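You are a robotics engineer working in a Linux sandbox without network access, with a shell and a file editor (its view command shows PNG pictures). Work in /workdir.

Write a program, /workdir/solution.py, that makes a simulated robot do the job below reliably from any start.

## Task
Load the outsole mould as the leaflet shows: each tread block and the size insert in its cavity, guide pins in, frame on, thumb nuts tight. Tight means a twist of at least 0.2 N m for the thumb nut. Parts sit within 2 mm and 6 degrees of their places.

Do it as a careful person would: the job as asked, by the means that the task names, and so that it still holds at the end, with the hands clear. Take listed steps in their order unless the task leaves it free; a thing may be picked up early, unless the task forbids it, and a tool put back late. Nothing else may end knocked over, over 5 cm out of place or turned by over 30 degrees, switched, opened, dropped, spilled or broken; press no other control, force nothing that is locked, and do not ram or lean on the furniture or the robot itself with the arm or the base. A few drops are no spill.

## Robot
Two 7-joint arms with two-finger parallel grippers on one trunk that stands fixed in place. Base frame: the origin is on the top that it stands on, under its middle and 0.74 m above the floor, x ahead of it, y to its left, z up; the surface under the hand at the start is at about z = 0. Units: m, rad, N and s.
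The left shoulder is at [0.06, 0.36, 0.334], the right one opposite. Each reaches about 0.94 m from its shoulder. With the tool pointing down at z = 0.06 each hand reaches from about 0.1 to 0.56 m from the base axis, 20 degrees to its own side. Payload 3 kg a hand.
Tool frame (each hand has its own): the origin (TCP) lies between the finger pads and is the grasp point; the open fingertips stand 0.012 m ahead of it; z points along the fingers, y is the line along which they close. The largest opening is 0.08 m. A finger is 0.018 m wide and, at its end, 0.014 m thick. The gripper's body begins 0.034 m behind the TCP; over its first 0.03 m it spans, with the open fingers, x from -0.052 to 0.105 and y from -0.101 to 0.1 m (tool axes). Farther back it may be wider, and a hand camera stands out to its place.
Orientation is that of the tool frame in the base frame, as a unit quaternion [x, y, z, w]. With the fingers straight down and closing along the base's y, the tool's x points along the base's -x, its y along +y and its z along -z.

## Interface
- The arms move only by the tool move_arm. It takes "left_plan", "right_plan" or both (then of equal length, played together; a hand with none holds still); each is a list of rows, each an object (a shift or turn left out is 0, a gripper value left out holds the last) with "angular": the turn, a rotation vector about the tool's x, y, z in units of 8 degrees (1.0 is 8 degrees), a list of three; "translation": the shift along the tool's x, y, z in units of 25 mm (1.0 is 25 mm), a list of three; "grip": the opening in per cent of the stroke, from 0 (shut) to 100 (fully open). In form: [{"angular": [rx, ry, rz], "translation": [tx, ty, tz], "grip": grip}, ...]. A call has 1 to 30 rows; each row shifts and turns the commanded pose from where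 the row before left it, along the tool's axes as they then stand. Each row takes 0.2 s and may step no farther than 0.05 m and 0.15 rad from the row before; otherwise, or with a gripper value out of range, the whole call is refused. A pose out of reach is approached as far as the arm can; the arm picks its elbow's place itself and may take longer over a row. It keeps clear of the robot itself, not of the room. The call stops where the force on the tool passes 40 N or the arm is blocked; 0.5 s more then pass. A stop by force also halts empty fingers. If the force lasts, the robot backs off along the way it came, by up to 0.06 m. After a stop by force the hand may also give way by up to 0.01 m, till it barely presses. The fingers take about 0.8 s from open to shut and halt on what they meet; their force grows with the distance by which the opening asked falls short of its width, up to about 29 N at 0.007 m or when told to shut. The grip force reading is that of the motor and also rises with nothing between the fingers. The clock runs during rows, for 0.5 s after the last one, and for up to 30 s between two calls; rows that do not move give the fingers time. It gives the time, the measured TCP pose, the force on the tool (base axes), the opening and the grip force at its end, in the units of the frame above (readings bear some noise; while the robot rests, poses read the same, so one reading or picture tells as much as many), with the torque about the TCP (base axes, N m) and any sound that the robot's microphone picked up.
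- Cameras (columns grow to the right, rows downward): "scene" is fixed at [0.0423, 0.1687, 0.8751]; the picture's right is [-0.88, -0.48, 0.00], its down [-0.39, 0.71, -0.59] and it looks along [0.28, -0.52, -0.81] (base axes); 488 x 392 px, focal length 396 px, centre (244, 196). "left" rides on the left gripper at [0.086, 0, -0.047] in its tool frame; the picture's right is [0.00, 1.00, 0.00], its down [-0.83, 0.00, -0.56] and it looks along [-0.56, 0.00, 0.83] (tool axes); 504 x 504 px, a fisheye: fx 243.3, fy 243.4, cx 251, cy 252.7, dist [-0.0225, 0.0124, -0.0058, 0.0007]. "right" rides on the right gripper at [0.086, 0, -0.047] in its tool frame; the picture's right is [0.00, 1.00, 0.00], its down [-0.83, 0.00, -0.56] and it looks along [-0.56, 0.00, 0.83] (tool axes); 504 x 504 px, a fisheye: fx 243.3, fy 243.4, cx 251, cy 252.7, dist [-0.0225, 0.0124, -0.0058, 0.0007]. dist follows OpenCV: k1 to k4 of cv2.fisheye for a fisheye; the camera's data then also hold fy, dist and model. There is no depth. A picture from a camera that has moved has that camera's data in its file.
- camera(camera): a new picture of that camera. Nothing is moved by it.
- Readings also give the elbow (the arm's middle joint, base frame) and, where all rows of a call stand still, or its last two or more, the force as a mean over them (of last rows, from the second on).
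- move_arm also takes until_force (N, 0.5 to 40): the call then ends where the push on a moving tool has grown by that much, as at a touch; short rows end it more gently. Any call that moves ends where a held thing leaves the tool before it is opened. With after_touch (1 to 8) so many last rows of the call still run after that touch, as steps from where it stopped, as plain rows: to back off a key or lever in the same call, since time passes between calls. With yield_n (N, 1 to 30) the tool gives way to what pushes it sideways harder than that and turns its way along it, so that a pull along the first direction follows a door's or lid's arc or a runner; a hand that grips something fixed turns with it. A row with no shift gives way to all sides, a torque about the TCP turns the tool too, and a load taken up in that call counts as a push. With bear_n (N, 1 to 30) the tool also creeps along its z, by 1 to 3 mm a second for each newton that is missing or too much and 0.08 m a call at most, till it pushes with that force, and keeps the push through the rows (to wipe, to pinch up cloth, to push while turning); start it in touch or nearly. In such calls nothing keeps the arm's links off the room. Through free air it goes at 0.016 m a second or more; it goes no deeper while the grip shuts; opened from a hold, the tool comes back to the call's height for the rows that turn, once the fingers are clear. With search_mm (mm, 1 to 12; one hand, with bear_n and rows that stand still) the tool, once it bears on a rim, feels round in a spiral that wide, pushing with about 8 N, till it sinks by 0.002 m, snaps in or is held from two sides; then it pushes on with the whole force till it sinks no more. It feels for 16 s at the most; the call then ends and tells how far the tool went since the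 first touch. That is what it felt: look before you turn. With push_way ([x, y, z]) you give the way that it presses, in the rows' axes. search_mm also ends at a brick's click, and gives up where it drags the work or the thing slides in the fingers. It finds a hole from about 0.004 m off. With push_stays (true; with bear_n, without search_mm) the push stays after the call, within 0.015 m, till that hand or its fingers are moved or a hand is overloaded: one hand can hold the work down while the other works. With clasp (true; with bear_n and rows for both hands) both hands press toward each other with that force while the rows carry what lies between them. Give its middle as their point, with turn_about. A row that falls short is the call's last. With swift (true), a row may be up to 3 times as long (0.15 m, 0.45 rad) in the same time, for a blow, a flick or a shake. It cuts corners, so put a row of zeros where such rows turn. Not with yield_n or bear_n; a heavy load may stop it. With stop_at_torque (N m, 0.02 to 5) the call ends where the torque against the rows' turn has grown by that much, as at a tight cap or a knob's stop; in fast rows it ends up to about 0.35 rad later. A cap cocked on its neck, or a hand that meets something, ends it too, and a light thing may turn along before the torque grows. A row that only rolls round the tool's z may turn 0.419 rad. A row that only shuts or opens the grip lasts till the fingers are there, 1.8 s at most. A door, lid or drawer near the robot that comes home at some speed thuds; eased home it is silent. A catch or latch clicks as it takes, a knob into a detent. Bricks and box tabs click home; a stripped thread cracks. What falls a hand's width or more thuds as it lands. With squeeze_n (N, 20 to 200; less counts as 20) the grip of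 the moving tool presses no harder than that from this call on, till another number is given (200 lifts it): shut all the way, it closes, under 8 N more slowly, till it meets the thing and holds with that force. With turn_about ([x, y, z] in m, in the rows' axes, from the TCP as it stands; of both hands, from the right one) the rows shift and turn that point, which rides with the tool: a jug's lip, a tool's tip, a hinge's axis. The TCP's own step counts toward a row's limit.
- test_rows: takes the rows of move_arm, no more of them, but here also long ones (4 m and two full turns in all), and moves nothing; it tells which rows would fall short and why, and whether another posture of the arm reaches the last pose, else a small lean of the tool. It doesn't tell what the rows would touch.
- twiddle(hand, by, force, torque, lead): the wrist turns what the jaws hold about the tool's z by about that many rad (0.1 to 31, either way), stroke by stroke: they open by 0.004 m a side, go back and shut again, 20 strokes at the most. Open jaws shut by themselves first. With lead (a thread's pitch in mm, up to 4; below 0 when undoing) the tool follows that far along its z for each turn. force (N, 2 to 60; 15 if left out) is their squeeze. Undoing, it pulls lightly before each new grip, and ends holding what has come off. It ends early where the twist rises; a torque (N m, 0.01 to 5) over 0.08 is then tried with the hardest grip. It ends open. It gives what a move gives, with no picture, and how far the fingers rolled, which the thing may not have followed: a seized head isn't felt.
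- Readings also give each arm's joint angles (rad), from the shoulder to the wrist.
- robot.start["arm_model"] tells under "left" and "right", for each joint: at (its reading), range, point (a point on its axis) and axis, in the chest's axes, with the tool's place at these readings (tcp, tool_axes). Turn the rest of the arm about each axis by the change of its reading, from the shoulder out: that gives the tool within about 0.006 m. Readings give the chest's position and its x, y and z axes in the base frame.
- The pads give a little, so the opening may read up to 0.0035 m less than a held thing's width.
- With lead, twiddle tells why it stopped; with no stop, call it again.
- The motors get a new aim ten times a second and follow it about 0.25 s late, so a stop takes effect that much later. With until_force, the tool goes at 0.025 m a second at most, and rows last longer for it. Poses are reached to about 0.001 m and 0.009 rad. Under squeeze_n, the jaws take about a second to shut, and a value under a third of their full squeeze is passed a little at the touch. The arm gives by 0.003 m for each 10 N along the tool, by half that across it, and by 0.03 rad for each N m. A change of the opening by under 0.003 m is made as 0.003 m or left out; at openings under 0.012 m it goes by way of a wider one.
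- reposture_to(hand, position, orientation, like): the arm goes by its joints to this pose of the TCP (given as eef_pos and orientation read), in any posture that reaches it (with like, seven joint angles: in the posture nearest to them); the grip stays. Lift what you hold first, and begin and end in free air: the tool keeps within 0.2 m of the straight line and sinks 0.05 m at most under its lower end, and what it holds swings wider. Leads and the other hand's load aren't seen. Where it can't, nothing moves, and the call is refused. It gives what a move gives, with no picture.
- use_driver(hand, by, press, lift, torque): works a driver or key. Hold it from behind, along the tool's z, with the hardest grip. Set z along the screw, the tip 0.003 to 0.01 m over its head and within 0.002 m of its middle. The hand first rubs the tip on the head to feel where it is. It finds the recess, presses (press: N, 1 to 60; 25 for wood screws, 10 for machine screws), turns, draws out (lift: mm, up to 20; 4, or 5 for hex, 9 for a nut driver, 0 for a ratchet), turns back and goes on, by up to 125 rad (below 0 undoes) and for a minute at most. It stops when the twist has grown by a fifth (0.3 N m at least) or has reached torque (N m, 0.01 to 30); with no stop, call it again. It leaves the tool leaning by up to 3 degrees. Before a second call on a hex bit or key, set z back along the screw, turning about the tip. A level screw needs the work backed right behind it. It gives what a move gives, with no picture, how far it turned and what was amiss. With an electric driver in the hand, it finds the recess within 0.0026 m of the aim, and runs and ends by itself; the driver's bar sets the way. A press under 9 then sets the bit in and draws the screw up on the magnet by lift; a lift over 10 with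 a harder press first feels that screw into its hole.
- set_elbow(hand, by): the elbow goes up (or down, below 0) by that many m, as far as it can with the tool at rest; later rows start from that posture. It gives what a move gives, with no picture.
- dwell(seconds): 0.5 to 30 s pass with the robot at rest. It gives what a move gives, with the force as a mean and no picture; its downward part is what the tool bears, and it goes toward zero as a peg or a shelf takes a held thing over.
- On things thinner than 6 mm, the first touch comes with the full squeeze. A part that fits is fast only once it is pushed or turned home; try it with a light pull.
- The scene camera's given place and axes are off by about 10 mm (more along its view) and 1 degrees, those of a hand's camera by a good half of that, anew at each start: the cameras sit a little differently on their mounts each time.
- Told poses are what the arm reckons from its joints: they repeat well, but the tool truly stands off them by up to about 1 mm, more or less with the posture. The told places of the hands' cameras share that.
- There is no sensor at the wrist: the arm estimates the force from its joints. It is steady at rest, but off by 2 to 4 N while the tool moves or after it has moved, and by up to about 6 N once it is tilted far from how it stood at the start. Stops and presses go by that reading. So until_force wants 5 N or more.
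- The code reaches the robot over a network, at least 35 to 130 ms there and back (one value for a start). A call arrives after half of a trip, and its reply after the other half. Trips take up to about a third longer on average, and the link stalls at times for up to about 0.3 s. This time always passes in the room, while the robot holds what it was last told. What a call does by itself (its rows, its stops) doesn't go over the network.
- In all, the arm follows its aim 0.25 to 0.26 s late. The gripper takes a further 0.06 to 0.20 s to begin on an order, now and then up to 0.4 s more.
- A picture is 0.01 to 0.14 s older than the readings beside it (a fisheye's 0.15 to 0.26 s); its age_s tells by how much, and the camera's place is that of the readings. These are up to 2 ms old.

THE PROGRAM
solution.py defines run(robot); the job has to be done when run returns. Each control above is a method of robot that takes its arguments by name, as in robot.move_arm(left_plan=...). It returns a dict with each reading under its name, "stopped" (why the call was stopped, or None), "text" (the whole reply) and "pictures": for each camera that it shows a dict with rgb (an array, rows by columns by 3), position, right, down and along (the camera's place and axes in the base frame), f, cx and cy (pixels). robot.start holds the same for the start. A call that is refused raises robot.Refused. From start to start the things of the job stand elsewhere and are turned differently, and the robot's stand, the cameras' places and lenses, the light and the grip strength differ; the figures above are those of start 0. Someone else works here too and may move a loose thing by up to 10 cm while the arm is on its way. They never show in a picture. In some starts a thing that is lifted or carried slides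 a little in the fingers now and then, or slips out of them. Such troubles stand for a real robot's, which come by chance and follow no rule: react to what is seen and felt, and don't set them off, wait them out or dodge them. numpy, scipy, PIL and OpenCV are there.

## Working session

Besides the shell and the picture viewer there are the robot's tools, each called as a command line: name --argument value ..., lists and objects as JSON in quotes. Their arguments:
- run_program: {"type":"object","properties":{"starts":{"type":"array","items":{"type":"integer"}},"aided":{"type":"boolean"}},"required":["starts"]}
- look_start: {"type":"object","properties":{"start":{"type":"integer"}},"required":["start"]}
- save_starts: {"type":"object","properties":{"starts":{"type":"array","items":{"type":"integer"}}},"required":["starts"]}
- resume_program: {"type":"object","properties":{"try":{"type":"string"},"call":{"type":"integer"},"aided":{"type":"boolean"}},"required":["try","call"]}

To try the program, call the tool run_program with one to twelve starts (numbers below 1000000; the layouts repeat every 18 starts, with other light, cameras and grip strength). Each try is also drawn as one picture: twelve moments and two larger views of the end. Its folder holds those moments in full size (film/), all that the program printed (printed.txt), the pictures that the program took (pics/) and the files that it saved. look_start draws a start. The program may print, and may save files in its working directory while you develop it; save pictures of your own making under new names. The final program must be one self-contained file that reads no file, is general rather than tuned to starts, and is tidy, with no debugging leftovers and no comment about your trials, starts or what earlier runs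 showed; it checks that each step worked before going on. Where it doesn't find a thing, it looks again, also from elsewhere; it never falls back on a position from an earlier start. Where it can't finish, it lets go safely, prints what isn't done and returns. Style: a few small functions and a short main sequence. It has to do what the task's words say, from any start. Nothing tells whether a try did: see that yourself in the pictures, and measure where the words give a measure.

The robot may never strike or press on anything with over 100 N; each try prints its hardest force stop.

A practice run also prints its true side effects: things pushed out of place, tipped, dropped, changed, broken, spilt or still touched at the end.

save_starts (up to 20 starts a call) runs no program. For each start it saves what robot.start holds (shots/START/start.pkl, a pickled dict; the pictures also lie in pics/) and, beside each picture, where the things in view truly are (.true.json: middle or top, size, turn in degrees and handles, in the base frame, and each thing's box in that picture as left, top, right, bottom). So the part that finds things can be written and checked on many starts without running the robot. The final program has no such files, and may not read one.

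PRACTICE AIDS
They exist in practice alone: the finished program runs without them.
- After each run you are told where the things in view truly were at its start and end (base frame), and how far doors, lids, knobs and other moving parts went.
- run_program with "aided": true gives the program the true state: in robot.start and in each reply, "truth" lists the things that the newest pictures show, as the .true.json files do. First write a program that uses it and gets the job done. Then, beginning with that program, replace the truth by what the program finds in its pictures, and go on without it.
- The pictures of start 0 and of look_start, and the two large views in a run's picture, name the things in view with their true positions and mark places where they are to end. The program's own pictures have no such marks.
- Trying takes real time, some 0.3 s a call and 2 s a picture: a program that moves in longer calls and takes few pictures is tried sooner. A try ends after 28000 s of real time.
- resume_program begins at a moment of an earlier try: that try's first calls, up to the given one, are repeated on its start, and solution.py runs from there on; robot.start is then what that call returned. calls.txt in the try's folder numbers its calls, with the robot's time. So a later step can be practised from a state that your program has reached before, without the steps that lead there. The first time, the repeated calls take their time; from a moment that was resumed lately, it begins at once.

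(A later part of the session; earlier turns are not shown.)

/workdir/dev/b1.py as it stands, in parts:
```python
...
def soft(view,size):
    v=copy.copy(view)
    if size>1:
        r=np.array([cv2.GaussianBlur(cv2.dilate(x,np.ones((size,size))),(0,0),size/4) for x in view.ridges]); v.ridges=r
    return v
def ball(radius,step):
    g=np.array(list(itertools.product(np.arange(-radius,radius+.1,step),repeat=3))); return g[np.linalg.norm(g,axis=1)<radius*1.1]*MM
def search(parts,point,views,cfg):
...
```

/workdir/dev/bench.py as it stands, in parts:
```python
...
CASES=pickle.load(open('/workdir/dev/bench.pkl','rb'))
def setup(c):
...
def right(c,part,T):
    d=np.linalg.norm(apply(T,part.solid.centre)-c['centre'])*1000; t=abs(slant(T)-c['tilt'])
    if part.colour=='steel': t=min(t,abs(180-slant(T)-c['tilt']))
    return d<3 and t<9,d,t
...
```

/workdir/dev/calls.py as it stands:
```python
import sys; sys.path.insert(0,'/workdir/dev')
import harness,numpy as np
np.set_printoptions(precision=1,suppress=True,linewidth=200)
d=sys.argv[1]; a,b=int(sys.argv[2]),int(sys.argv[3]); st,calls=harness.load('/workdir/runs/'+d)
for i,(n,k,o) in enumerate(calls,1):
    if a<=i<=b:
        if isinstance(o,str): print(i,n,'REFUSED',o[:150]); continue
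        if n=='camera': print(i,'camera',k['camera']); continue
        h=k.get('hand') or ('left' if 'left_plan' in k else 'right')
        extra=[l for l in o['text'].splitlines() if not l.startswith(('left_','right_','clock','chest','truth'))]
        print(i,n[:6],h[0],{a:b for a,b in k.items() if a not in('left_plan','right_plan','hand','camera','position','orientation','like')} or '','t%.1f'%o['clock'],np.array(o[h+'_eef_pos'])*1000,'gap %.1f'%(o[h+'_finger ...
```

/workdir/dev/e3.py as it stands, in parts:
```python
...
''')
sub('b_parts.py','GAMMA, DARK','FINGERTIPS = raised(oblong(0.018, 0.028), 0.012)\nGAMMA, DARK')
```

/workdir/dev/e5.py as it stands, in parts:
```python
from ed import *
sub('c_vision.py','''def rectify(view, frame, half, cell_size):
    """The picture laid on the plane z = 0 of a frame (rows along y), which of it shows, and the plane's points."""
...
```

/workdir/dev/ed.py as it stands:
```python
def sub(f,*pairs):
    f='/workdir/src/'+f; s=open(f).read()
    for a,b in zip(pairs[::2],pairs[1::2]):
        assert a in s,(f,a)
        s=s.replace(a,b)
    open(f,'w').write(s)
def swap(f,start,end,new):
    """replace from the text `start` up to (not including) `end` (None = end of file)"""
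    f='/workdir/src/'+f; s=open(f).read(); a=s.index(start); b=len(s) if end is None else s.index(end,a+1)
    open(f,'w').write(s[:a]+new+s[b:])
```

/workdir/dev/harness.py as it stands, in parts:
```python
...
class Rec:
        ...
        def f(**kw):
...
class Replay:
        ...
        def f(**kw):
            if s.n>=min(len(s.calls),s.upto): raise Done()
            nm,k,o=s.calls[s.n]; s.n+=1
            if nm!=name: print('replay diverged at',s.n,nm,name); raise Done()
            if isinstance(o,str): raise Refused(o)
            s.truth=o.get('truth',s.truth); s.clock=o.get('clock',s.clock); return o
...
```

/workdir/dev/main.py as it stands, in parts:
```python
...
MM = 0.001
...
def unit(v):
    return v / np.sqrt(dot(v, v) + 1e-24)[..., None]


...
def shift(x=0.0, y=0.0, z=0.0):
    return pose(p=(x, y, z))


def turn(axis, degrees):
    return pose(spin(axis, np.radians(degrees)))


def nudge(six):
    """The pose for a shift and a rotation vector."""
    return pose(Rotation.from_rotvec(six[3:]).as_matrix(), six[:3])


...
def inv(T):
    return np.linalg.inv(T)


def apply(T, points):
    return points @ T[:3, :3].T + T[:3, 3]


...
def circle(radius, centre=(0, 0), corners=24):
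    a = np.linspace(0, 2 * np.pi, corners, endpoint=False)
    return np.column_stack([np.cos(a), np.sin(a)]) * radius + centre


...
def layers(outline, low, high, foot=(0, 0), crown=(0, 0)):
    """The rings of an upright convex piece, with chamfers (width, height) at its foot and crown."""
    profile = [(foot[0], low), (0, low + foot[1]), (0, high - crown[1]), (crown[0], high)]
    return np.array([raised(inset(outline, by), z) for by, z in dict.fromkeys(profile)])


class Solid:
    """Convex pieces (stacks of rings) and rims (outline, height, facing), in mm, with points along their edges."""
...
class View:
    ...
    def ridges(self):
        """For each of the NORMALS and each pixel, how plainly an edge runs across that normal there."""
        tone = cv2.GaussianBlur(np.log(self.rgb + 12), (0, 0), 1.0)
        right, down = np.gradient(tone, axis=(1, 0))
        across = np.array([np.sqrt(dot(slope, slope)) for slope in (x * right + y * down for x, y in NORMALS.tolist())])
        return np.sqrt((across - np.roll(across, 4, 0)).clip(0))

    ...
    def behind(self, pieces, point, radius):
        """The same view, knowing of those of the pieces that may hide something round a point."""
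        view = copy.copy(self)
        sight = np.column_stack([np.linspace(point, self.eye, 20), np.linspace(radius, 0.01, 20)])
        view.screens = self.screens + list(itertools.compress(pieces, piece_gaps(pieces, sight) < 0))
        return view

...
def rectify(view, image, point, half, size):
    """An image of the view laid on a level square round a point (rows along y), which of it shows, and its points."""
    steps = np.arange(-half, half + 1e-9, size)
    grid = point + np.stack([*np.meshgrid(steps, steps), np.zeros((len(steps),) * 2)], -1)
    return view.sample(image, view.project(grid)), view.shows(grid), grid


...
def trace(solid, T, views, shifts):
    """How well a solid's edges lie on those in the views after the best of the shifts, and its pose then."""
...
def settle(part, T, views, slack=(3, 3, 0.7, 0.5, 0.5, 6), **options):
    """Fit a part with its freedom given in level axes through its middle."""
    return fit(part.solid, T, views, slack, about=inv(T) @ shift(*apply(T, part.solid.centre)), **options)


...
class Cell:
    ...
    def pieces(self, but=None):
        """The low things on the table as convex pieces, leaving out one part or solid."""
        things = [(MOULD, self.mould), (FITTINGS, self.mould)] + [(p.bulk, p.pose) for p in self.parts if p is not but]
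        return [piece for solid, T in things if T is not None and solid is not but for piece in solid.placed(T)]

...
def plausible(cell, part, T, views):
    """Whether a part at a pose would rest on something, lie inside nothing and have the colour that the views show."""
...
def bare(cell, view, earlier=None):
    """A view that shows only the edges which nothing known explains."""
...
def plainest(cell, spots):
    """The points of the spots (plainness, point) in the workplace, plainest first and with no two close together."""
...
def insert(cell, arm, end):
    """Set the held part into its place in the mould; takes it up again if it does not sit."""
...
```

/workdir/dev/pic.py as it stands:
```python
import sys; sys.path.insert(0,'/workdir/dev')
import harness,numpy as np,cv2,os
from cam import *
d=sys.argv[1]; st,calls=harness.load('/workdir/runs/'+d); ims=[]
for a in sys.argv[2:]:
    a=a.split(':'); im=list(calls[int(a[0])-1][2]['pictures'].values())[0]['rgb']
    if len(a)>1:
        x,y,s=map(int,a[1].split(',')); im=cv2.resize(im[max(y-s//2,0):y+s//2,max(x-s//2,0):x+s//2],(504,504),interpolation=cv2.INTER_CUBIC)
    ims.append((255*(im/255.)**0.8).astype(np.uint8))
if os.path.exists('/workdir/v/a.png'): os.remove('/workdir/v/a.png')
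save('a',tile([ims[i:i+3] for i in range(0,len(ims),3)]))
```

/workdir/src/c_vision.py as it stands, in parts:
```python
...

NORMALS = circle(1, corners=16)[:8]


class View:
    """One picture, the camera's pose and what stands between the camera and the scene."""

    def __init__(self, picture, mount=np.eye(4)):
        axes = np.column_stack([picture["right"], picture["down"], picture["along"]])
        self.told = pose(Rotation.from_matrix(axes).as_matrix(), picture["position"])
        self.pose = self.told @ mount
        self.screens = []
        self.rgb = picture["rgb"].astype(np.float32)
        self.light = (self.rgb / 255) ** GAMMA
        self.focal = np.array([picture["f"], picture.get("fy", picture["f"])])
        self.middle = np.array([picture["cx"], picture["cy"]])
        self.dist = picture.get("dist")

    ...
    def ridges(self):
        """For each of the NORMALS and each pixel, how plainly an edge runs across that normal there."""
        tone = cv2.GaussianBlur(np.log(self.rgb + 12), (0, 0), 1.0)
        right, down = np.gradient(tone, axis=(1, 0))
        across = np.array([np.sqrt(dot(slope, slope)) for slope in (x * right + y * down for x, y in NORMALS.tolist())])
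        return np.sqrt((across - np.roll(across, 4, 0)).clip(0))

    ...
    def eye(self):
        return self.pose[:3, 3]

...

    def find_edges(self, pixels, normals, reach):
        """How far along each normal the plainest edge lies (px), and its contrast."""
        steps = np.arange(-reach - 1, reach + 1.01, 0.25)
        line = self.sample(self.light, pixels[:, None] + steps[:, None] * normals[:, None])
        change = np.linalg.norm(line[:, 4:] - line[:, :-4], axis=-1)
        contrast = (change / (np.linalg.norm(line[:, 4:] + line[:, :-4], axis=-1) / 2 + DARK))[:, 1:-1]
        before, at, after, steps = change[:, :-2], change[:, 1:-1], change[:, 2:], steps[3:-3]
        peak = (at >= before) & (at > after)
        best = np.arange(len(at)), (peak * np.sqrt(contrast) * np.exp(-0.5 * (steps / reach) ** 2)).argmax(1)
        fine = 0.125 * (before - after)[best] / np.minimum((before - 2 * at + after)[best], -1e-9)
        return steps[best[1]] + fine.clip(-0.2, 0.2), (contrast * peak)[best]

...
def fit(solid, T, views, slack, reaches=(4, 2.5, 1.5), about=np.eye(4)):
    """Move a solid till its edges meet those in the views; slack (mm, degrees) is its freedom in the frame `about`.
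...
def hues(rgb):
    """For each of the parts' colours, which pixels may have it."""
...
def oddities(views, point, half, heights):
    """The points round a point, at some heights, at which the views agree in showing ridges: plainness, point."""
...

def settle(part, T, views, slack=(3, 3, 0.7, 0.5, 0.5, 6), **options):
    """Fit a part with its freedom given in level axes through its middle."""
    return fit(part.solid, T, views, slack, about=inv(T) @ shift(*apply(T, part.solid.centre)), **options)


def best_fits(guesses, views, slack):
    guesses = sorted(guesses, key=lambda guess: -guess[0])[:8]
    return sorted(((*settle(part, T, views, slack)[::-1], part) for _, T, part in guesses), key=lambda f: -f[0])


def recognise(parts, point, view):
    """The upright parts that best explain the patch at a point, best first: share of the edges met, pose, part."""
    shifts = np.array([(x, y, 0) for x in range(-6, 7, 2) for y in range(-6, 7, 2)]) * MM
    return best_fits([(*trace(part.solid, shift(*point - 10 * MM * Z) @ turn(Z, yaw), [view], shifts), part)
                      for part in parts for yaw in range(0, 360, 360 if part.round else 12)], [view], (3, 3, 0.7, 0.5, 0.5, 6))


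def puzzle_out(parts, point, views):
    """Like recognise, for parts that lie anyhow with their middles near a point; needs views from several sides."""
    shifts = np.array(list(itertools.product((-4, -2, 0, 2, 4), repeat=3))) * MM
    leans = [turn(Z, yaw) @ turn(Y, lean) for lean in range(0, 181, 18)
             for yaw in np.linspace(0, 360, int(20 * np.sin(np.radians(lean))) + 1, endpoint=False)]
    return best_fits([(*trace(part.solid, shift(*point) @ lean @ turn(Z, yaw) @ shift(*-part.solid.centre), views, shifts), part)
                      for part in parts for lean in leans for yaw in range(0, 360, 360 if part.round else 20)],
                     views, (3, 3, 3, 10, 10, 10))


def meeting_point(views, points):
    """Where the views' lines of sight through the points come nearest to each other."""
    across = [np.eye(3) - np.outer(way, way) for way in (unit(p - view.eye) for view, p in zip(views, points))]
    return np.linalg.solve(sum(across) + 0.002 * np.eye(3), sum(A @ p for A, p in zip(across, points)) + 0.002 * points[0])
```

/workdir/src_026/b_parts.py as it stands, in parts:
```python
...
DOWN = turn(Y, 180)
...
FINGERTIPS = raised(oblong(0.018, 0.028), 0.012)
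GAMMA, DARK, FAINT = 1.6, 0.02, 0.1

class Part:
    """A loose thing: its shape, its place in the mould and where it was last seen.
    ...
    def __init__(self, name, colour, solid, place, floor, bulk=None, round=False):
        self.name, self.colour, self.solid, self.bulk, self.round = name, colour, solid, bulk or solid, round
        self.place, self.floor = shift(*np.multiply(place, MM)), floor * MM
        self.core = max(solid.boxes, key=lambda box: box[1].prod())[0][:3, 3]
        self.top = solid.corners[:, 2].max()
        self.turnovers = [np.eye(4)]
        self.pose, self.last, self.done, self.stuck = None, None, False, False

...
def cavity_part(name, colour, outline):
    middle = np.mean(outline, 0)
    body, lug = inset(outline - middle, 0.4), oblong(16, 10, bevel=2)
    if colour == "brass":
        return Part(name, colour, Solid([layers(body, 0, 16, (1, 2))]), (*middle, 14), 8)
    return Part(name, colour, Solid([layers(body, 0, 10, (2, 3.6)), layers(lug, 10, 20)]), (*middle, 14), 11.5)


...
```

View /workdir/v/a.png

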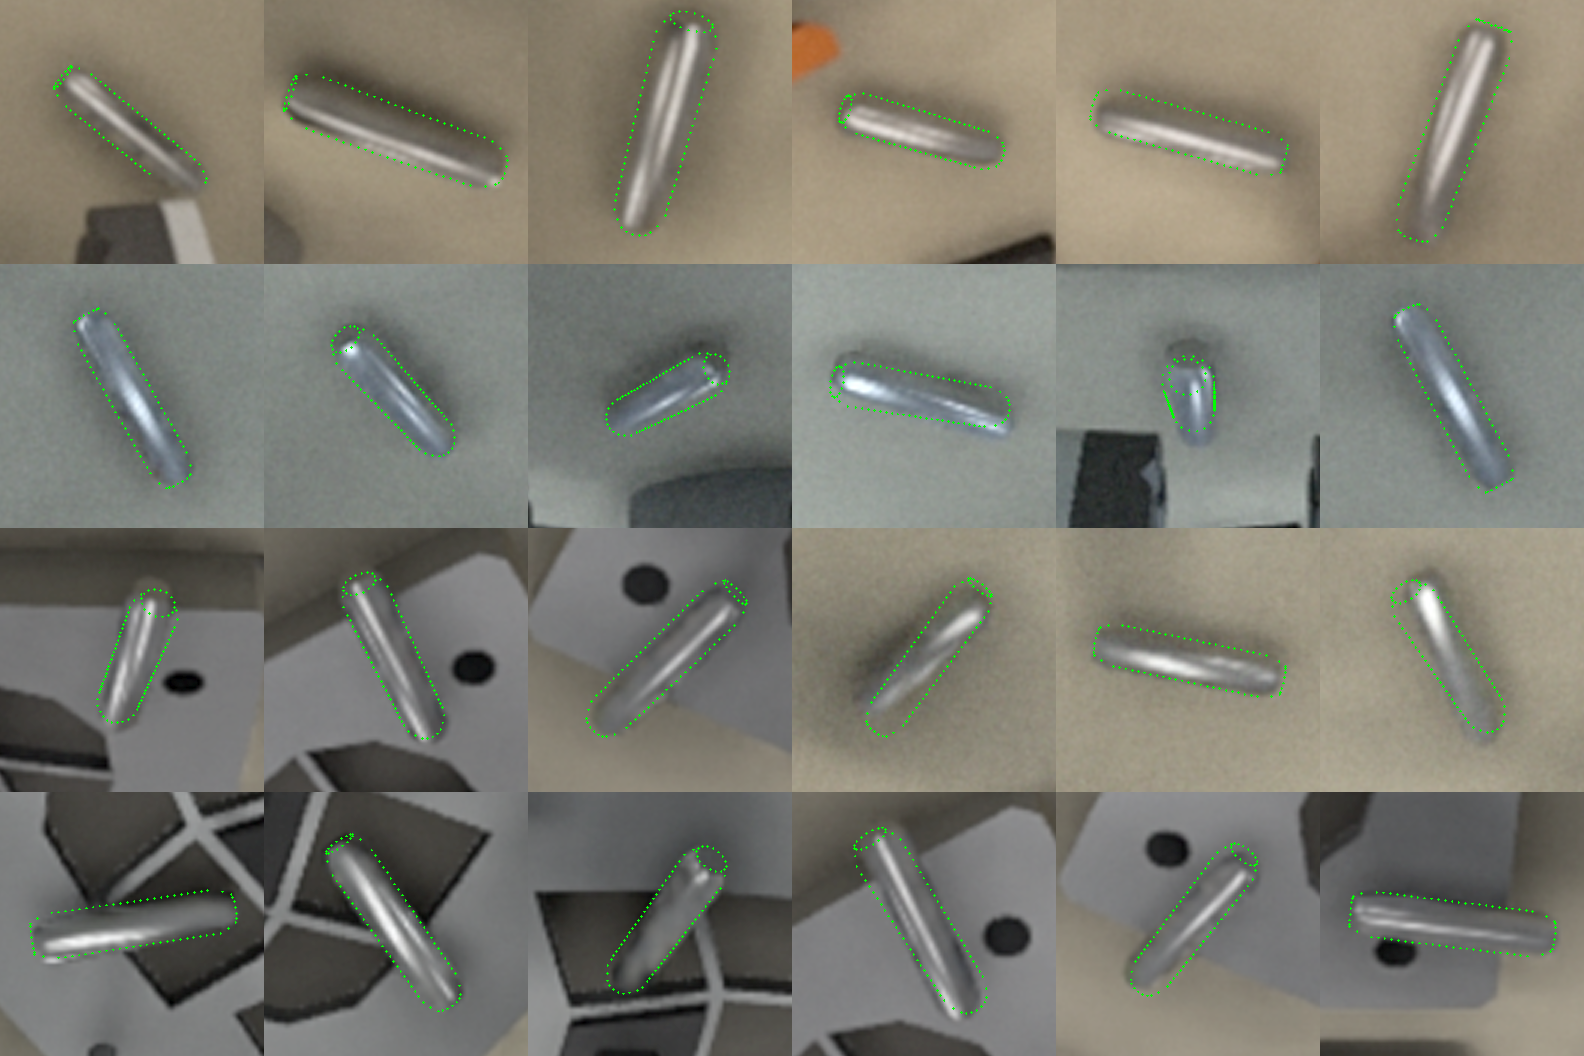

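```bash
cd /workdir/dev && cat > b3.py <<'E'
from b1 import *
def matt(view,k):
    v=copy.copy(view); v.__dict__.pop('ridges',None)
    v.rgb=cv2.morphologyEx(cv2.GaussianBlur(view.rgb,(0,0),0.6),cv2.MORPH_OPEN,cv2.getStructuringElement(cv2.MORPH_ELLIPSE,(k,k))); v.light=(v.rgb/255)**GAMMA
    return v
ids=[i for i,c in enumerate(CASES) if 'pin' in c['name']]
if __name__=='__main__':
  for k in eval(sys.argv[1]):
    ok=0
    for i in ids:
        c=CASES[i]; cell,part,views=setup(c); rng=np.random.default_rng(i)
        point=c['centre']+unit(rng.normal(size=3))*10*MM
        near=[bare(cell,matt(v,k) if k else v).behind(cell.pieces(),point,0.03) for v in views]
        res=search([part],point,near,((5,12,4,50,10),(3,3,1.5,10,0)))
        s,T,_=res[0]; r=right(c,part,T); ok+=r[0]; e=(c['centre']-apply(T,part.solid.centre))*1000; ax=T[:3,2]
        print('%d%s%.2f(%.0f %.0f z%.0f t%.0f)'%(i,'+' if r[0] else '-',s,abs(e@ax),abs(e@unit(np.cross(ax,Z))),e[2],r[2]),end='  ',flush=True)
    print('\nk',k,'ok',ok,'of',len(ids))
E
export OMP_NUM_THREADS=1; (timeout 560 python b3.py "(0,9)" > /tmp/o1 2>&1 &); timeout 560 python b3.py "(13,17)"; sleep 5; cat /tmp/o1
```

```text
1+0.60(0 1 z-2 t6)  14+0.48(1 1 z-1 t4)  15+0.66(0 0 z0 t0)  25-0.32(0 2 z3 t3)  26-0.30(0 6 z7 t5)  27-0.37(0 1 z4 t0)  28+0.44(1 0 z-1 t1)  37-0.50(6 9 z10 t17)  38+0.46(0 0 z-1 t1)  39-0.35(0 3 z2 t5)  54-0.33(2 0 z6 t6)  55-0.29(0 2 z4 t5)  56+0.39(0 0 z-1 t0)  57+0.37(1 1 z1 t2)  58-0.35(2 1 z8 t27)  69+0.45(0 0 z-1 t0)  70+0.44(1 0 z-1 t0)  78+0.50(1 0 z-0 t0)  79+0.39(0 1 z0 t0)  
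k 13 ok 11 of 19
1+0.46(0 1 z-2 t6)  14+0.44(1 0 z-2 t6)  15+0.63(0 0 z0 t1)  25-0.31(0 2 z3 t3)  26-0.30(2 6 z7 t5)  27-0.35(0 1 z3 t0)  28+0.44(1 0 z-1 t0)  37-0.45(6 10 z9 t16)  38-0.41(2 1 z-1 t29)  39+0.35(1 1 z-1 t4)  54-0.28(2 0 z5 t5)  55-0.28(0 2 z4 t6)  56+0.34(0 0 z-0 t1)  57+0.33(1 1 z1 t1)  58-0.37(2 1 z8 t27)  69+0.43(0 0 z-1 t1)  70+0.36(1 0 z-1 t3)  78+0.50(1 0 z-0 t0)  79+0.40(0 1 z0 t0)  
k 17 ok 11 of 19
1+0.63(1 1 z2 t3)  14+0.64(0 0 z-1 t1)  15+0.66(0 1 z0 t0)  25-0.56(1 3 z2 t1)  26-0.55(1 1 z5 t1)  27+0.43(1 1 z1 t7)  28-0.39(1 4 z-4 t0)  37-0.59(3 0 z2 t0)  38-0.67(5 1 z3 t2)  39+0.57(1 1 z-0 t1)  54+0.55(0 1 z2 t6)  55-0.45(2 1 z4 t2)  56+0.52(0 1 z0 t3)  57+0.51(1 0 z1 t2)  58-0.50(0 0 z4 t12)  69+0.45(1 1 z2 t5)  70-0.58(5 1 z8 t7)  78-0.44(0 1 z3 t12)  79-0.44(2 2 z6 t12)  
k 0 ok 9 of 19
1+0.54(0 1 z-2 t7)  14+0.51(2 1 z-0 t6)  15+0.66(0 1 z0 t0)  25-0.38(0 1 z5 t3)  26-0.32(0 5 z7 t4)  27+0.42(0 0 z-1 t2)  28-0.31(1 2 z-3 t8)  37-0.47(8 4 z7 t1)  38-0.56(9 0 z3 t8)  39+0.40(1 0 z1 t1)  54-0.34(1 0 z5 t5)  55-0.33(3 2 z5 t3)  56+0.43(0 0 z-1 t0)  57-0.37(0 2 z4 t4)  58+0.38(0 0 z-0 t0)  69+0.49(1 0 z-1 t1)  70+0.51(0 0 z-1 t1)  78+0.53(0 0 z-0 t0)  79+0.39(0 1 z-0 t0)  
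k 9 ok 11 of 19
```

```bash
cd /workdir/dev && cat > b4.py <<'E'
from b3 import *
def pinsearch(part,point,views,sl):
    guesses=[(0,shift(*point[:2],z*MM)@turn(Z,yaw)@turn(Y,90)@shift(*-part.solid.centre),part) for z in (5,25,29) for yaw in range(0,180,10)]
    guesses+=[(0,shift(*point[:2],z*MM),part) for z in (0,4,20)]
    for size,radius,step,keep,wobble in ((5,16,2,20,4),(3,3,1,10,0)):
        vs=[soft(v,size) for v in views]; shifts=ball(radius,step); shifts=shifts[abs(shifts[:,2])<1e-6]
        guesses=sorted([(*trace(part.solid,T,vs,shifts),part) for _,T,part in guesses],key=lambda g:-g[0])[:keep]
        if wobble: guesses=[(0,shift(*apply(T,part.solid.centre))@turn(Z,w*wobble)@shift(*-apply(T,part.solid.centre))@T,part) for _,T,part in guesses for w in (-1,0,1)]
    return sorted(((*settle(part, T, views, sl,reaches=(4,2.5,1.5))[::-1], part) for _, T, part in guesses), key=lambda f: -f[0])
for k,sl in eval(sys.argv[1]):
    ok=0
    for i in ids:
        c=CASES[i]; cell,part,views=setup(c); rng=np.random.default_rng(i)
        point=c['centre']+unit(rng.normal(size=3))*10*MM
        near=[bare(cell,matt(v,k) if k else v).behind(cell.pieces(),point,0.03) for v in views]
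        res=[f for f in pinsearch(part,point,near,sl) if plausible(cell,part,f[1],near)] or [(0,np.eye(4),0)]
        s,T,_=res[0]; r=right(c,part,T); ok+=r[0]; e=(c['centre']-apply(T,part.solid.centre))*1000; ax=T[:3,2]
        print('%d%s%.2f(%.0f %.0f z%.0f t%.0f)'%(i,'+' if r[0] else '-',s,abs(e@ax),abs(e@unit(np.cross(ax,Z))),e[2],r[2]),end='  ',flush=True)
    print('\nk',k,sl,'ok',ok,'of',len(ids))
E
export OMP_NUM_THREADS=1; (timeout 560 python b4.py "[(0,(3,3,0,0,0,10)),(9,(3,3,0,0,0,10))]" > /tmp/o1 2>&1 &); timeout 560 python b4.py "[(13,(3,3,0,0,0,10)),(7,(3,3,0,0,0,10))]"; sleep 5; cat /tmp/o1
```

```text
1-0.36(1 2 z4 t0)  14-0.45(1 0 z-4 t0)  15+0.66(0 1 z0 t0)  25+0.32(1 0 z0 t0)  26+0.25(0 0 z0 t0)  27+0.38(0 0 z0 t0)  28+0.39(1 0 z0 t0)  37-0.34(1 0 z-2 t13)  38-0.37(0 0 z-2 t13)  39+0.34(0 0 z0 t0)  54+0.35(0 0 z0 t0)  55+0.34(0 0 z0 t0)  56+0.36(0 0 z0 t0)  57+0.35(2 1 z0 t0)  58+0.29(0 0 z0 t0)  69+0.41(1 0 z0 t0)  70+0.41(0 0 z0 t0)  78+0.50(1 0 z0 t0)  79+0.38(0 1 z0 t0)  
k 13 (3, 3, 0, 0, 0, 10) ok 15 of 19
1-0.50(1 2 z4 t0)  14+0.45(0 1 z0 t0)  15+0.64(0 1 z0 t0)  25+0.35(1 2 z0 t0)  26+0.32(0 2 z0 t0)  27+0.43(0 0 z0 t0)  28+0.45(1 0 z0 t0)  37-0.39(2 0 z-2 t13)  38-0.36(1 0 z-2 t13)  39+0.40(1 1 z0 t0)  54+0.31(0 0 z0 t0)  55+0.39(0 0 z0 t0)  56+0.39(0 0 z0 t0)  57+0.33(1 1 z0 t0)  58+0.39(0 0 z0 t0)  69+0.48(1 0 z0 t0)  70+0.52(0 0 z0 t0)  78+0.51(0 0 z0 t0)  79+0.39(0 1 z0 t0)  
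k 7 (3, 3, 0, 0, 0, 10) ok 16 of 19
1-0.54(1 3 z4 t0)  14+0.49(0 1 z0 t0)  15+0.64(0 1 z0 t0)  25-0.39(2 4 z0 t0)  26+0.39(0 1 z0 t0)  27+0.48(0 0 z0 t0)  28+0.38(1 2 z0 t0)  37-0.44(3 1 z-2 t13)  38-0.46(1 0 z-2 t13)  39+0.54(1 0 z0 t0)  54+0.42(0 1 z0 t0)  55+0.39(0 1 z0 t0)  56+0.42(0 1 z0 t0)  57+0.44(1 2 z0 t0)  58+0.49(0 1 z0 t0)  69+0.43(1 1 z0 t0)  70+0.39(1 1 z0 t0)  78+0.58(0 0 z0 t0)  79+0.38(0 2 z0 t0)  
k 0 (3, 3, 0, 0, 0, 10) ok 15 of 19
1-0.42(1 2 z4 t0)  14+0.43(0 1 z0 t0)  15+0.66(0 1 z0 t0)  25+0.30(1 1 z0 t0)  26+0.28(0 1 z0 t0)  27+0.41(0 0 z0 t0)  28+0.41(1 0 z0 t0)  37-0.37(2 0 z-2 t13)  38-0.34(1 0 z-2 t13)  39+0.38(1 0 z0 t0)  54+0.32(0 1 z0 t0)  55+0.37(0 0 z0 t0)  56+0.39(0 1 z0 t0)  57+0.32(2 1 z0 t0)  58+0.36(0 0 z0 t0)  69+0.45(1 0 z0 t0)  70+0.49(0 0 z0 t0)  78+0.51(0 0 z0 t0)  79+0.38(0 1 z0 t0)  
k 9 (3, 3, 0, 0, 0, 10) ok 16 of 19
```

```bash
cd /workdir && cp -r src src_028 && cat dev/ed.py && grep -n "confirm\|noticed\|examined" runs/028_start27/log.txt | sed -n 12,34p | cut -c1-170; grep -n "far front" runs/028_start34/log.txt | cut -c1-170 | sed -n 1,22p
```

```text
def sub(f,*pairs):
    f='/workdir/src/'+f; s=open(f).read()
    for a,b in zip(pairs[::2],pairs[1::2]):
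        assert a in s,(f,a)
        s=s.replace(a,b)
    open(f,'w').write(s)
def swap(f,start,end,new):
    """replace from the text `start` up to (not including) `end` (None = end of file)"""
    f='/workdir/src/'+f; s=open(f).read(); a=s.index(start); b=len(s) if end is None else s.index(end,a+1)
    open(f,'w').write(s[:a]+new+s[b:])
25:   noticed far waist block 0.83 [-342.  231.   10.]
26:   examined far thumb nut 0.72 slant 1 [-217.8  -61.9    9. ] 3 True TRUE [0.3 0.7 0. ] yaw -144 tilt 0
27:   examined near thumb nut 0.80 slant 2 [331.8 210.7   9.1] 3 True TRUE none
30:   confirm size insert 0.80 [-1.1 0.5 -0.1 | -0.0 0.0 0.6] TRUE [ 0.9 -0.8  0.1] yaw -0 tilt 0
35:   examined size insert 0.83 slant 57 [-52.1 118.1  11.9] 1 False TRUE [  0.5 -23.4  16.1] yaw 62 tilt 0
36:   examined size insert 0.77 slant 128 [-52.2 122.1  12.1] 1 False TRUE [ -3.4 -23.5  15.9] yaw 69 tilt 0
37:   examined size insert 0.75 slant 128 [-52.2 121.9  12.1] 1 False TRUE [ -3.3 -23.5  15.9] yaw -128 tilt 0
38:   examined size insert 0.70 slant 34 [-52.5 115.7  10. ] 1 False TRUE [  2.9 -23.7  18. ] yaw -174 tilt 0
39:   examined size insert 0.64 slant 128 [-50.3 122.   13.9] 1 False TRUE [ -3.4 -21.5  14.1] yaw -111 tilt 0
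40:   examined size insert 0.63 slant 128 [-49.7 122.6  14. ] 1 False TRUE [ -3.9 -20.9  14. ] yaw -149 tilt 0
41:   examined size insert 0.56 slant 53 [-47.7 117.3  11.5] 1 False TRUE [  1.3 -19.   16.5] yaw 5 tilt 0
42:   noticed size insert 0.86 [-30. 116.   8.]
44:   confirm size insert 0.67 [-7.3 -2.8 0.0 | 0.0 0.0 -84.4] TRUE [ 8.2  5.1 20. ] yaw 86 tilt 0
48:   confirm size insert 0.89 [1.1 -6.2 0.0 | -0.0 -0.0 84.1] TRUE [ 7.7 11.8 20. ] yaw 2 tilt 0
52:   confirm size insert 0.77 [2.2 -7.9 -0.0 | 0.0 0.0 -176.8] TRUE [ 2.5 11.  20. ] yaw 178 tilt 0
56:   confirm size insert 0.69 [-4.4 -4.9 -0.0 | 0.0 -0.0 80.8] TRUE [ 4.7  7.4 20. ] yaw 98 tilt 0
60:   confirm size insert 0.62 [-2.7 4.4 0.0 | 0.0 0.0 11.4] TRUE [ 3.1  2.9 20. ] yaw 86 tilt 0
64:   confirm size insert 0.73 [-1.1 -3.4 0.0 | -0.0 -0.0 -1.3] TRUE [ 6.   4.9 20. ] yaw 88 tilt 0
68:   confirm size insert 0.73 [1.1 4.1 0.0 | -0.0 -0.0 0.8] TRUE [ 2.6  2.4 20. ] yaw 87 tilt 0
72:   confirm size insert 0.76 [-2.0 -4.3 0.0 | -0.0 0.0 1.2] TRUE [ 6.8  4.7 20. ] yaw 86 tilt 0
77:   confirm far breast block 0.85 [1.7 -0.6 -0.3 | 0.0 -0.1 0.0] TRUE [ 0.2 -0.9  0.3] yaw 1 tilt 0
82:   examined far breast block 0.74 slant 125 [ 15.2 191.1   9.7] 3 True TRUE [ 0.6 -0.   0.3] yaw 1 tilt 126
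84:   confirm far breast block 0.87 [-1.5 -0.5 0.1 | -0.6 0.8 -0.2] TRUE [ 1.4  1.1 -0.7] yaw 0 tilt 126
14:   noticed far front block 0.87 [  91. -195.   10.]
209:far front block call 808 t 2713
210:   direct far front block left tilt 15 15 slant 0 0 width 10 0.6 1.0 0.7 
211:   confirm far front block 0.54 [0.5 -3.3 -0.0 | 0.0 -0.0 -0.6] TRUE [1.8 0.6 0. ] yaw 0 tilt 0
212:far front block: it is not where it was seen
213:far front block call 813 t 2745
214:   noticed far front block 0.79 [  91. -196.   10.]
215:   direct far front block left tilt 15 15 slant 0 0 width 10 0.6 1.0 0.7 
216:   confirm far front block 0.54 [0.7 -2.2 0.1 | 0.0 -0.0 0.2] TRUE [ 1.1  0.7 -0.1] yaw -0 tilt 0
217:far front block: it is not where it was seen
218:far front block call 817 t 2756
219:   noticed far front block 0.77 [  91. -196.   10.]
220:   direct far front block left tilt 15 15 slant 0 0 width 10 0.6 1.0 0.7 
221:   confirm far front block 0.55 [0.3 -2.3 0.1 | -0.0 0.0 -0.4] TRUE [ 1.5  0.7 -0.1] yaw -0 tilt 0
222:far front block: it is not where it was seen
223:far front block call 821 t 2767
224:   noticed far front block 0.84 [  91. -196.   10.]
225:   direct far front block left tilt 15 15 slant 0 0 width 10 0.6 1.0 0.7 
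226:   confirm far front block 0.59 [0.5 -2.6 0.0 | 0.0 0.0 -0.6] TRUE [ 2.   0.5 -0. ] yaw -0 tilt 0
227:far front block: it is not where it was seen
228:far front block call 825 t 2778
229:   noticed far front block 0.82 [  91. -196.   10.]
```

```bash
cd /workdir && python dev/calls.py 028_start34 809 816 60 | cut -c1-150; python dev/pic.py 028_start34 812 812:250,330,200 815
```

```text
809 repost r  t2735.3 [ 401.8 -494.8  199.3] gap 40.0 F [ 1.3 -1.1  1.2] T [0.25, 0.2, -0.07] 
810 repost r  t2739.6 [ 355.5 -566.   360. ] gap 40.0 F [-0.2 -0.8 -0.3] T [0.14, -0.04, -0.02] 
811 repost l  t2742.8 [498.3 211.6 300. ] gap 40.0 F [ 1.  -0.6 -1.6] T [0.08, 0.03, 0.09] 
812 repost l  t2745.0 [  47.3 -126.6   99. ] gap 40.0 F [-0.4 -1.8 -0.3] T [0.22, -0.04, -0.02] 
813 camera left
814 repost l  t2750.2 [ 160.7 -139.5  152. ] gap 40.0 F [-0.8 -1.4 -0.1] T [0.32, -0.17, -0.15] 
815 camera left
816 repost l  t2756.0 [  46.8 -126.5   98.8] gap 40.0 F [-0.2 -1.5 -0.9] T [0.17, -0.03, 0.09] Traceback (most recent call last):
  File "/workdir/dev/pic.py", line 6, in <module>
    a=a.split(':'); im=list(calls[int(a[0])-1][2]['pictures'].values())[0]['rgb']
                       ~~~~~~~~~~~~~~~~~~~~~~~~~~~~~~~~~~~~~~~~~~~~~~~~^^^
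IndexError: list index out of range
```

View /workdir/v/a.png

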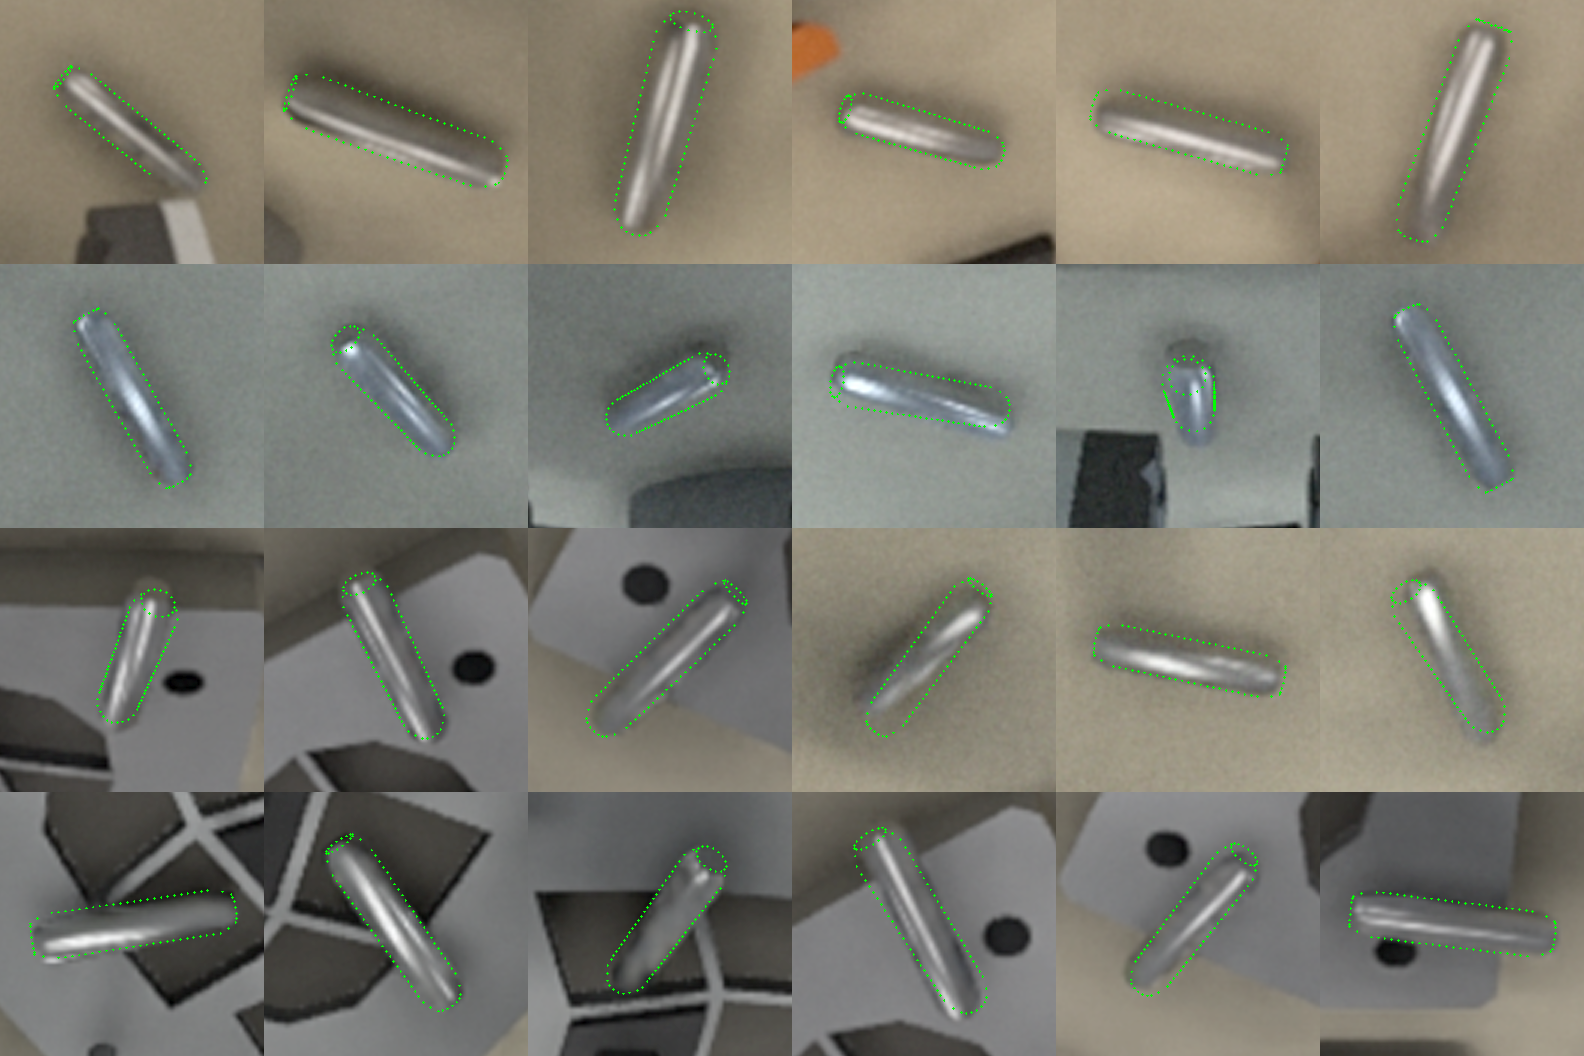

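```bash
cd /workdir && python dev/pic.py 028_start34 813 813:250,270,200 815
```

```text
(no output)
```

View /workdir/v/a.png

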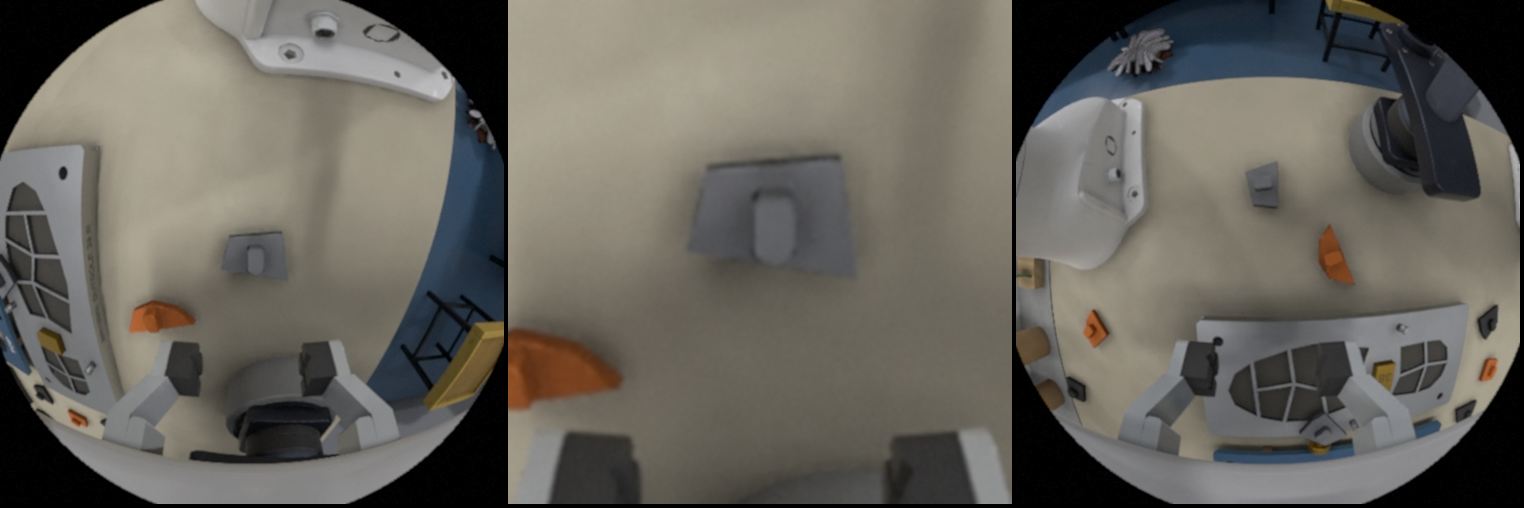

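```bash
cd /workdir/dev && python - <<'E'
from ed import *
sub('c_vision.py','''    def find_edges(self''','''    def blurred(self, size):
        """The same view with its ridges spread over that many pixels."""
        view = copy.copy(self)
        view.ridges = np.array([cv2.GaussianBlur(cv2.dilate(r, np.ones((size, size))), (0, 0), size / 4) for r in self.ridges])
        return view

    def tinted(self, colour):
        """The same view with only the ridges in and round pixels of a colour."""
        view = copy.copy(self)
        mask = cv2.medianBlur(hues(self.rgb)[colour].astype(np.uint8), 3)
        view.ridges = self.ridges * cv2.dilate(mask, np.ones((7, 7)))
        return view

    def find_edges(self''',
'''        self.rgb = picture["rgb"].astype(np.float32)
        self.light = (self.rgb / 255) ** GAMMA
''','''        self.rgb = picture["rgb"].astype(np.float32)
        self.light = (self.rgb / 255) ** GAMMA
''',
'''tone = cv2.GaussianBlur(np.log(self.rgb + 12), (0, 0), 1.0)''','''tone = vivid(cv2.GaussianBlur(np.log(self.rgb + 12), (0, 0), 1.0))''',
'''change = np.linalg.norm(line[:, 4:] - line[:, :-4], axis=-1)''','''change = np.linalg.norm(vivid(line[:, 4:] - line[:, :-4]), axis=-1)''',
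'''NORMALS = circle(1, corners=16)[:8]
''','''NORMALS = circle(1, corners=16)[:8]


def vivid(colours):
    """Colours with their hue made to count for more than their brightness."""
    return CHROMA * colours - (CHROMA - 1) * colours.mean(-1, keepdims=True)
''')
sub('b_parts.py','GAMMA, DARK, FAINT = 1.6, 0.02, 0.1','GAMMA, DARK, FAINT, CHROMA = 1.6, 0.02, 0.1, 1.0')
swap('c_vision.py','def settle(','def meeting_point','''def settle(part, T, views, slack=(3, 3, 0.7, 0.5, 0.5, 6), **options):
    """Fit a part with its freedom given in level axes through its middle: share of the edges met, pose, part."""
    return *fit(part.solid, T, views, slack, about=inv(T) @ shift(*apply(T, part.solid.centre)), **options)[::-1], part


def best(guesses, count):
    return sorted(guesses, key=lambda guess: -guess[0])[:count]


def lattice(reach, step, free=(1, 1, 1)):
    """The points of a grid that lie within a reach of the origin, along the free axes."""
    points = np.array(list(itertools.product(*(np.arange(-reach, reach + 1e-9, step) if axis else [0] for axis in free))))
    return points[np.linalg.norm(points, axis=1) < 1.1 * reach]


def recognise(parts, point, view):
    """The part standing flat that best explains the patch at a point: share of the edges met, pose, part."""
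    guesses = [(*trace(part.solid, shift(*point - 10 * MM * Z) @ turn(Z, yaw) @ side, [view], lattice(8, 2, (1, 1, 0)) * MM), part)
               for part in parts for side in part.sides for yaw in range(0, 360, 12)]
    return best([settle(part, T, [view]) for _, T, part in best(guesses, 8)], 1)[0]


def attitudes(part, point):
    """Poses in which a part may have come to lie near a point; a pin stands or lies level on something."""
    centred = shift(*-part.solid.centre)
    if part.colour == "steel":
        return [shift(*point[:2], z * MM) for z in (0, 4, 20)] + [
            shift(*point[:2], z * MM) @ turn(Z, yaw) @ turn(Y, 90) @ centred for z in (5, 25, 29) for yaw in range(0, 180, 10)]
    return [shift(*point) @ turn(Z, way) @ turn(Y, lean) @ turn(Z, yaw) @ centred for lean in range(0, 181, 18)
            for way in np.linspace(0, 360, int(20 * np.sin(np.radians(lean))) + 1, endpoint=False)
            for yaw in range(0, 360, 360 if part.round else 20)]


def puzzle_out(part, point, views):
    """The poses that best fit a part lying anyhow near a point, from coarse to fine: share, pose, part."""
    free = np.array([1, 1, 0, 0, 0, 1] if part.colour == "steel" else [1] * 6)
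    soft, shifts = [view.blurred(5) for view in views], lattice(12, 2 + 2 * free[2], free[:3]) * MM
    guesses = best([trace(part.solid, T, soft, shifts) for T in attitudes(part, point)], 40)
    soft, shifts = [view.blurred(3) for view in views], lattice(3, 1.5, free[:3]) * MM
    guesses = [trace(part.solid, shift(*middle) @ nudge([0, 0, 0, *wobble]) @ shift(*-middle) @ T, soft, shifts)
               for _, T in guesses for middle in [apply(T, part.solid.centre)]
               for wobble in np.radians(lattice(8, 8 / 1.0, free[3:]))]
    return [settle(part, T, views, free * (3, 3, 3, 10, 10, 10), reaches=(5, 4, 2.5, 1.5)) for _, T in best(guesses, 10)]


''')
sub('b_parts.py','self.turnovers = [np.eye(4)]','self.turnovers, self.sides = [np.eye(4)], [np.eye(4)]',
'''        return Part(name, colour, Solid([layers(body, 0, 16, (1, 2))]), (*middle, 14), 8)
''','''        insert = Part(name, colour, Solid([layers(body, 0, 16, (1, 2))]), (*middle, 14), 8)
        insert.sides.append(shift(z=insert.top) @ DOWN)
        return insert
''')
E
cd .. && ./build.sh && cd dev && cat > b5.py <<'E'
from bench import *
import sys
main.CHROMA=float(sys.argv[1]); ids=eval(sys.argv[2]); tint=int(sys.argv[3]); ok=0; t0=time.time(); S=[];W=[]
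for i in ids:
    c=CASES[i]; cell,part,views=setup(c); rng=np.random.default_rng(i)
    point=c['centre']*[1,1,0]+np.append(unit(rng.normal(size=2))*15*MM,0.015)
    views=[bare(cell,v) for v in views]
    if tint: views=[v.tinted(part.colour) for v in views]
    pts=plainest(cell, oddities(views, point, 0.04, np.arange(5, 45, 5) * MM))[:2]
    res=[];ds=[round(np.linalg.norm(p-c['centre'])*1000) for p in pts]
    for p in pts:
        near=[v.behind(cell.pieces(),p,0.03) for v in views]
        res+=[f for f in puzzle_out(part,p,near) if plausible(cell,part,f[1],near)]
        if res and best(res,1)[0][0]>0.6: break
    s,T,_=best(res+[(0,np.eye(4),0)],1)[0]; r=right(c,part,T); ok+=r[0]; wrong=max([f[0] for f in res if not right(c,part,f[1])[0]],default=0)
    if r[0]: S.append(s); W.append(wrong)
    if not r[0] or s<0.55 and 'pin' not in c['name'] or wrong>s-0.05: print('%d%s%s%.2f/%.2f%s'%(i,c['name'][:9],'+' if r[0] else '-(%.0f,%.0f)'%r[1:],s,wrong,ds),end='  ',flush=True)
print('\nchroma',main.CHROMA,'ok',ok,'of',len(ids),'mean %.3f'%np.mean(S),'%.1f s each'%((time.time()-t0)/len(ids)))
E
export OMP_NUM_THREADS=1; (timeout 1500 python b5.py 1 "range(80)" 1 > /tmp/o1 2>&1 &); (timeout 1500 python b5.py 2.5 "range(80)" 1 > /tmp/o2 2>&1 &) ; sleep 570; cat /tmp/o1 /tmp/o2
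```

```text
0near brea-(327,136)0.00/0.00[31, 29]  1heel guid-(4,0)0.53/0.53[19]  12far front-(47,82)0.33/0.33[69, 40]  13far front-(11,132)0.33/0.33[27, 21]  14heel guid+0.48/0.45[16, 16]  16far thumb+0.55/0.45[8]  21near brea-(9,87)0.33/0.33[59, 20]  22near brea-(10,26)0.30/0.30[50, 22]  25heel guid-(3,0)0.41/0.41[15, 60]  26heel guid+0.39/0.38[1]  31near ball-(24,79)0.51/0.51[29]  32near ball-(36,78)0.31/0.31[25, 31]  33far front-(240,89)0.00/0.00[24]  34far front-(240,89)0.00/0.00[24]  37heel guid-(4,13)0.46/0.46[3]  38heel guid-(2,13)0.47/0.47[8]  40size inse-(287,180)0.00/0.00[8]  44far breas-(6,163)0.51/0.51[26, 20]  45far breas-(32,93)0.42/0.42[37, 39]  0near brea-(327,136)0.00/0.00[31, 29]  1heel guid-(4,0)0.51/0.51[14]  12far front-(17,7)0.29/0.29[69, 28]  13far front-(11,127)0.42/0.42[27, 21]  14heel guid+0.49/0.49[16, 58]  15heel guid-(6,0)0.45/0.45[22, 62]  21near brea-(4,10)0.45/0.45[60, 19]  22near brea+0.44/0.44[49, 16]  24toe block-(7,9)0.58/0.58[18]  25heel guid-(5,0)0.42/0.42[15, 60]  26heel guid+0.46/0.42[1]  30far breas+0.57/0.55[15, 60]  31near ball-(25,78)0.60/0.60[29]  32near ball-(32,78)0.37/0.37[25, 11]  33far front-(11,1)0.53/0.53[20]  34far front-(240,89)0.00/0.00[19]  37heel guid-(4,13)0.48/0.48[3]  38heel guid-(2,13)0.47/0.47[8]  40size inse-(287,180)0.00/0.00[8]  44far breas-(7,169)0.57/0.57[26, 20]  45far breas-(23,34)0.51/0.51[37, 30]  
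```

```bash
pkill -f b5.py; cd /workdir/dev && cat > b6.py <<'E'
from bench import *
import sys
def odd(views, point, half, heights, lo, hi, sig, mode):
    size, scores, grids = 2 * MM, [], []
    for height in heights:
        maps = []
        for view in views:
            flat, seen, grid = rectify(view, (view.ridges.max(0) - lo).clip(0, hi), np.append(point[:2], height), half+0.02, size)
            maps.append(np.where(seen, cv2.GaussianBlur(flat * seen, (0, 0), sig), np.nan))
        if mode==0: scores.append(np.sqrt(abs(np.nan_to_num(np.sort(maps, 0)[:2]).prod(0))))
        else: scores.append(np.nan_to_num(np.nanmean(np.sqrt(np.abs(maps)),0))**2)
        grids.append(grid)
    scores = np.array(scores)[:,10:-10,10:-10]
    peaks = (scores == maximum_filter(scores, 13)) & (scores > 0.002)
    return list(zip(scores[peaks], np.array(grids)[:,10:-10,10:-10][peaks]))
import warnings; warnings.simplefilter('ignore')
main.CHROMA=float(sys.argv[1]); R={}
for i in range(80):
    c=CASES[i]; cell,part,views=setup(c); rng=np.random.default_rng(i)
    point=c['centre']*[1,1,0]+np.append(unit(rng.normal(size=2))*15*MM,0.015)
    views=[bare(cell,v) for v in views]
    for tint in (0,1):
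        vs=[v.tinted(part.colour) for v in views] if tint else views
        for lo,hi,sig,mode in itertools.product((.22,.15),(.1,),(4.5,8,11),(0,1)):
            pts=[p for s,p in sorted(odd(vs,point,0.04,np.arange(5,45,8)*MM,lo,hi,sig,mode),key=lambda s:-s[0])][:2]
            d=[np.linalg.norm(p-c['centre'])*1000 for p in pts]+[99,99]
            R.setdefault((tint,lo,hi,sig,mode),[]).append((d[0],min(d[:2])))
for k,v in R.items(): v=np.array(v); print(k,(v<14).sum(0),(v<20).sum(0),(v<28).sum(0))
E
export OMP_NUM_THREADS=1; (timeout 560 python b6.py 1 > /tmp/o1 2>&1 &); timeout 560 python b6.py 2.5 > /tmp/o2; sleep 8; paste /tmp/o1 /tmp/o2 | column -t -s$'\t'
```

```text
bash: column: command not found
```

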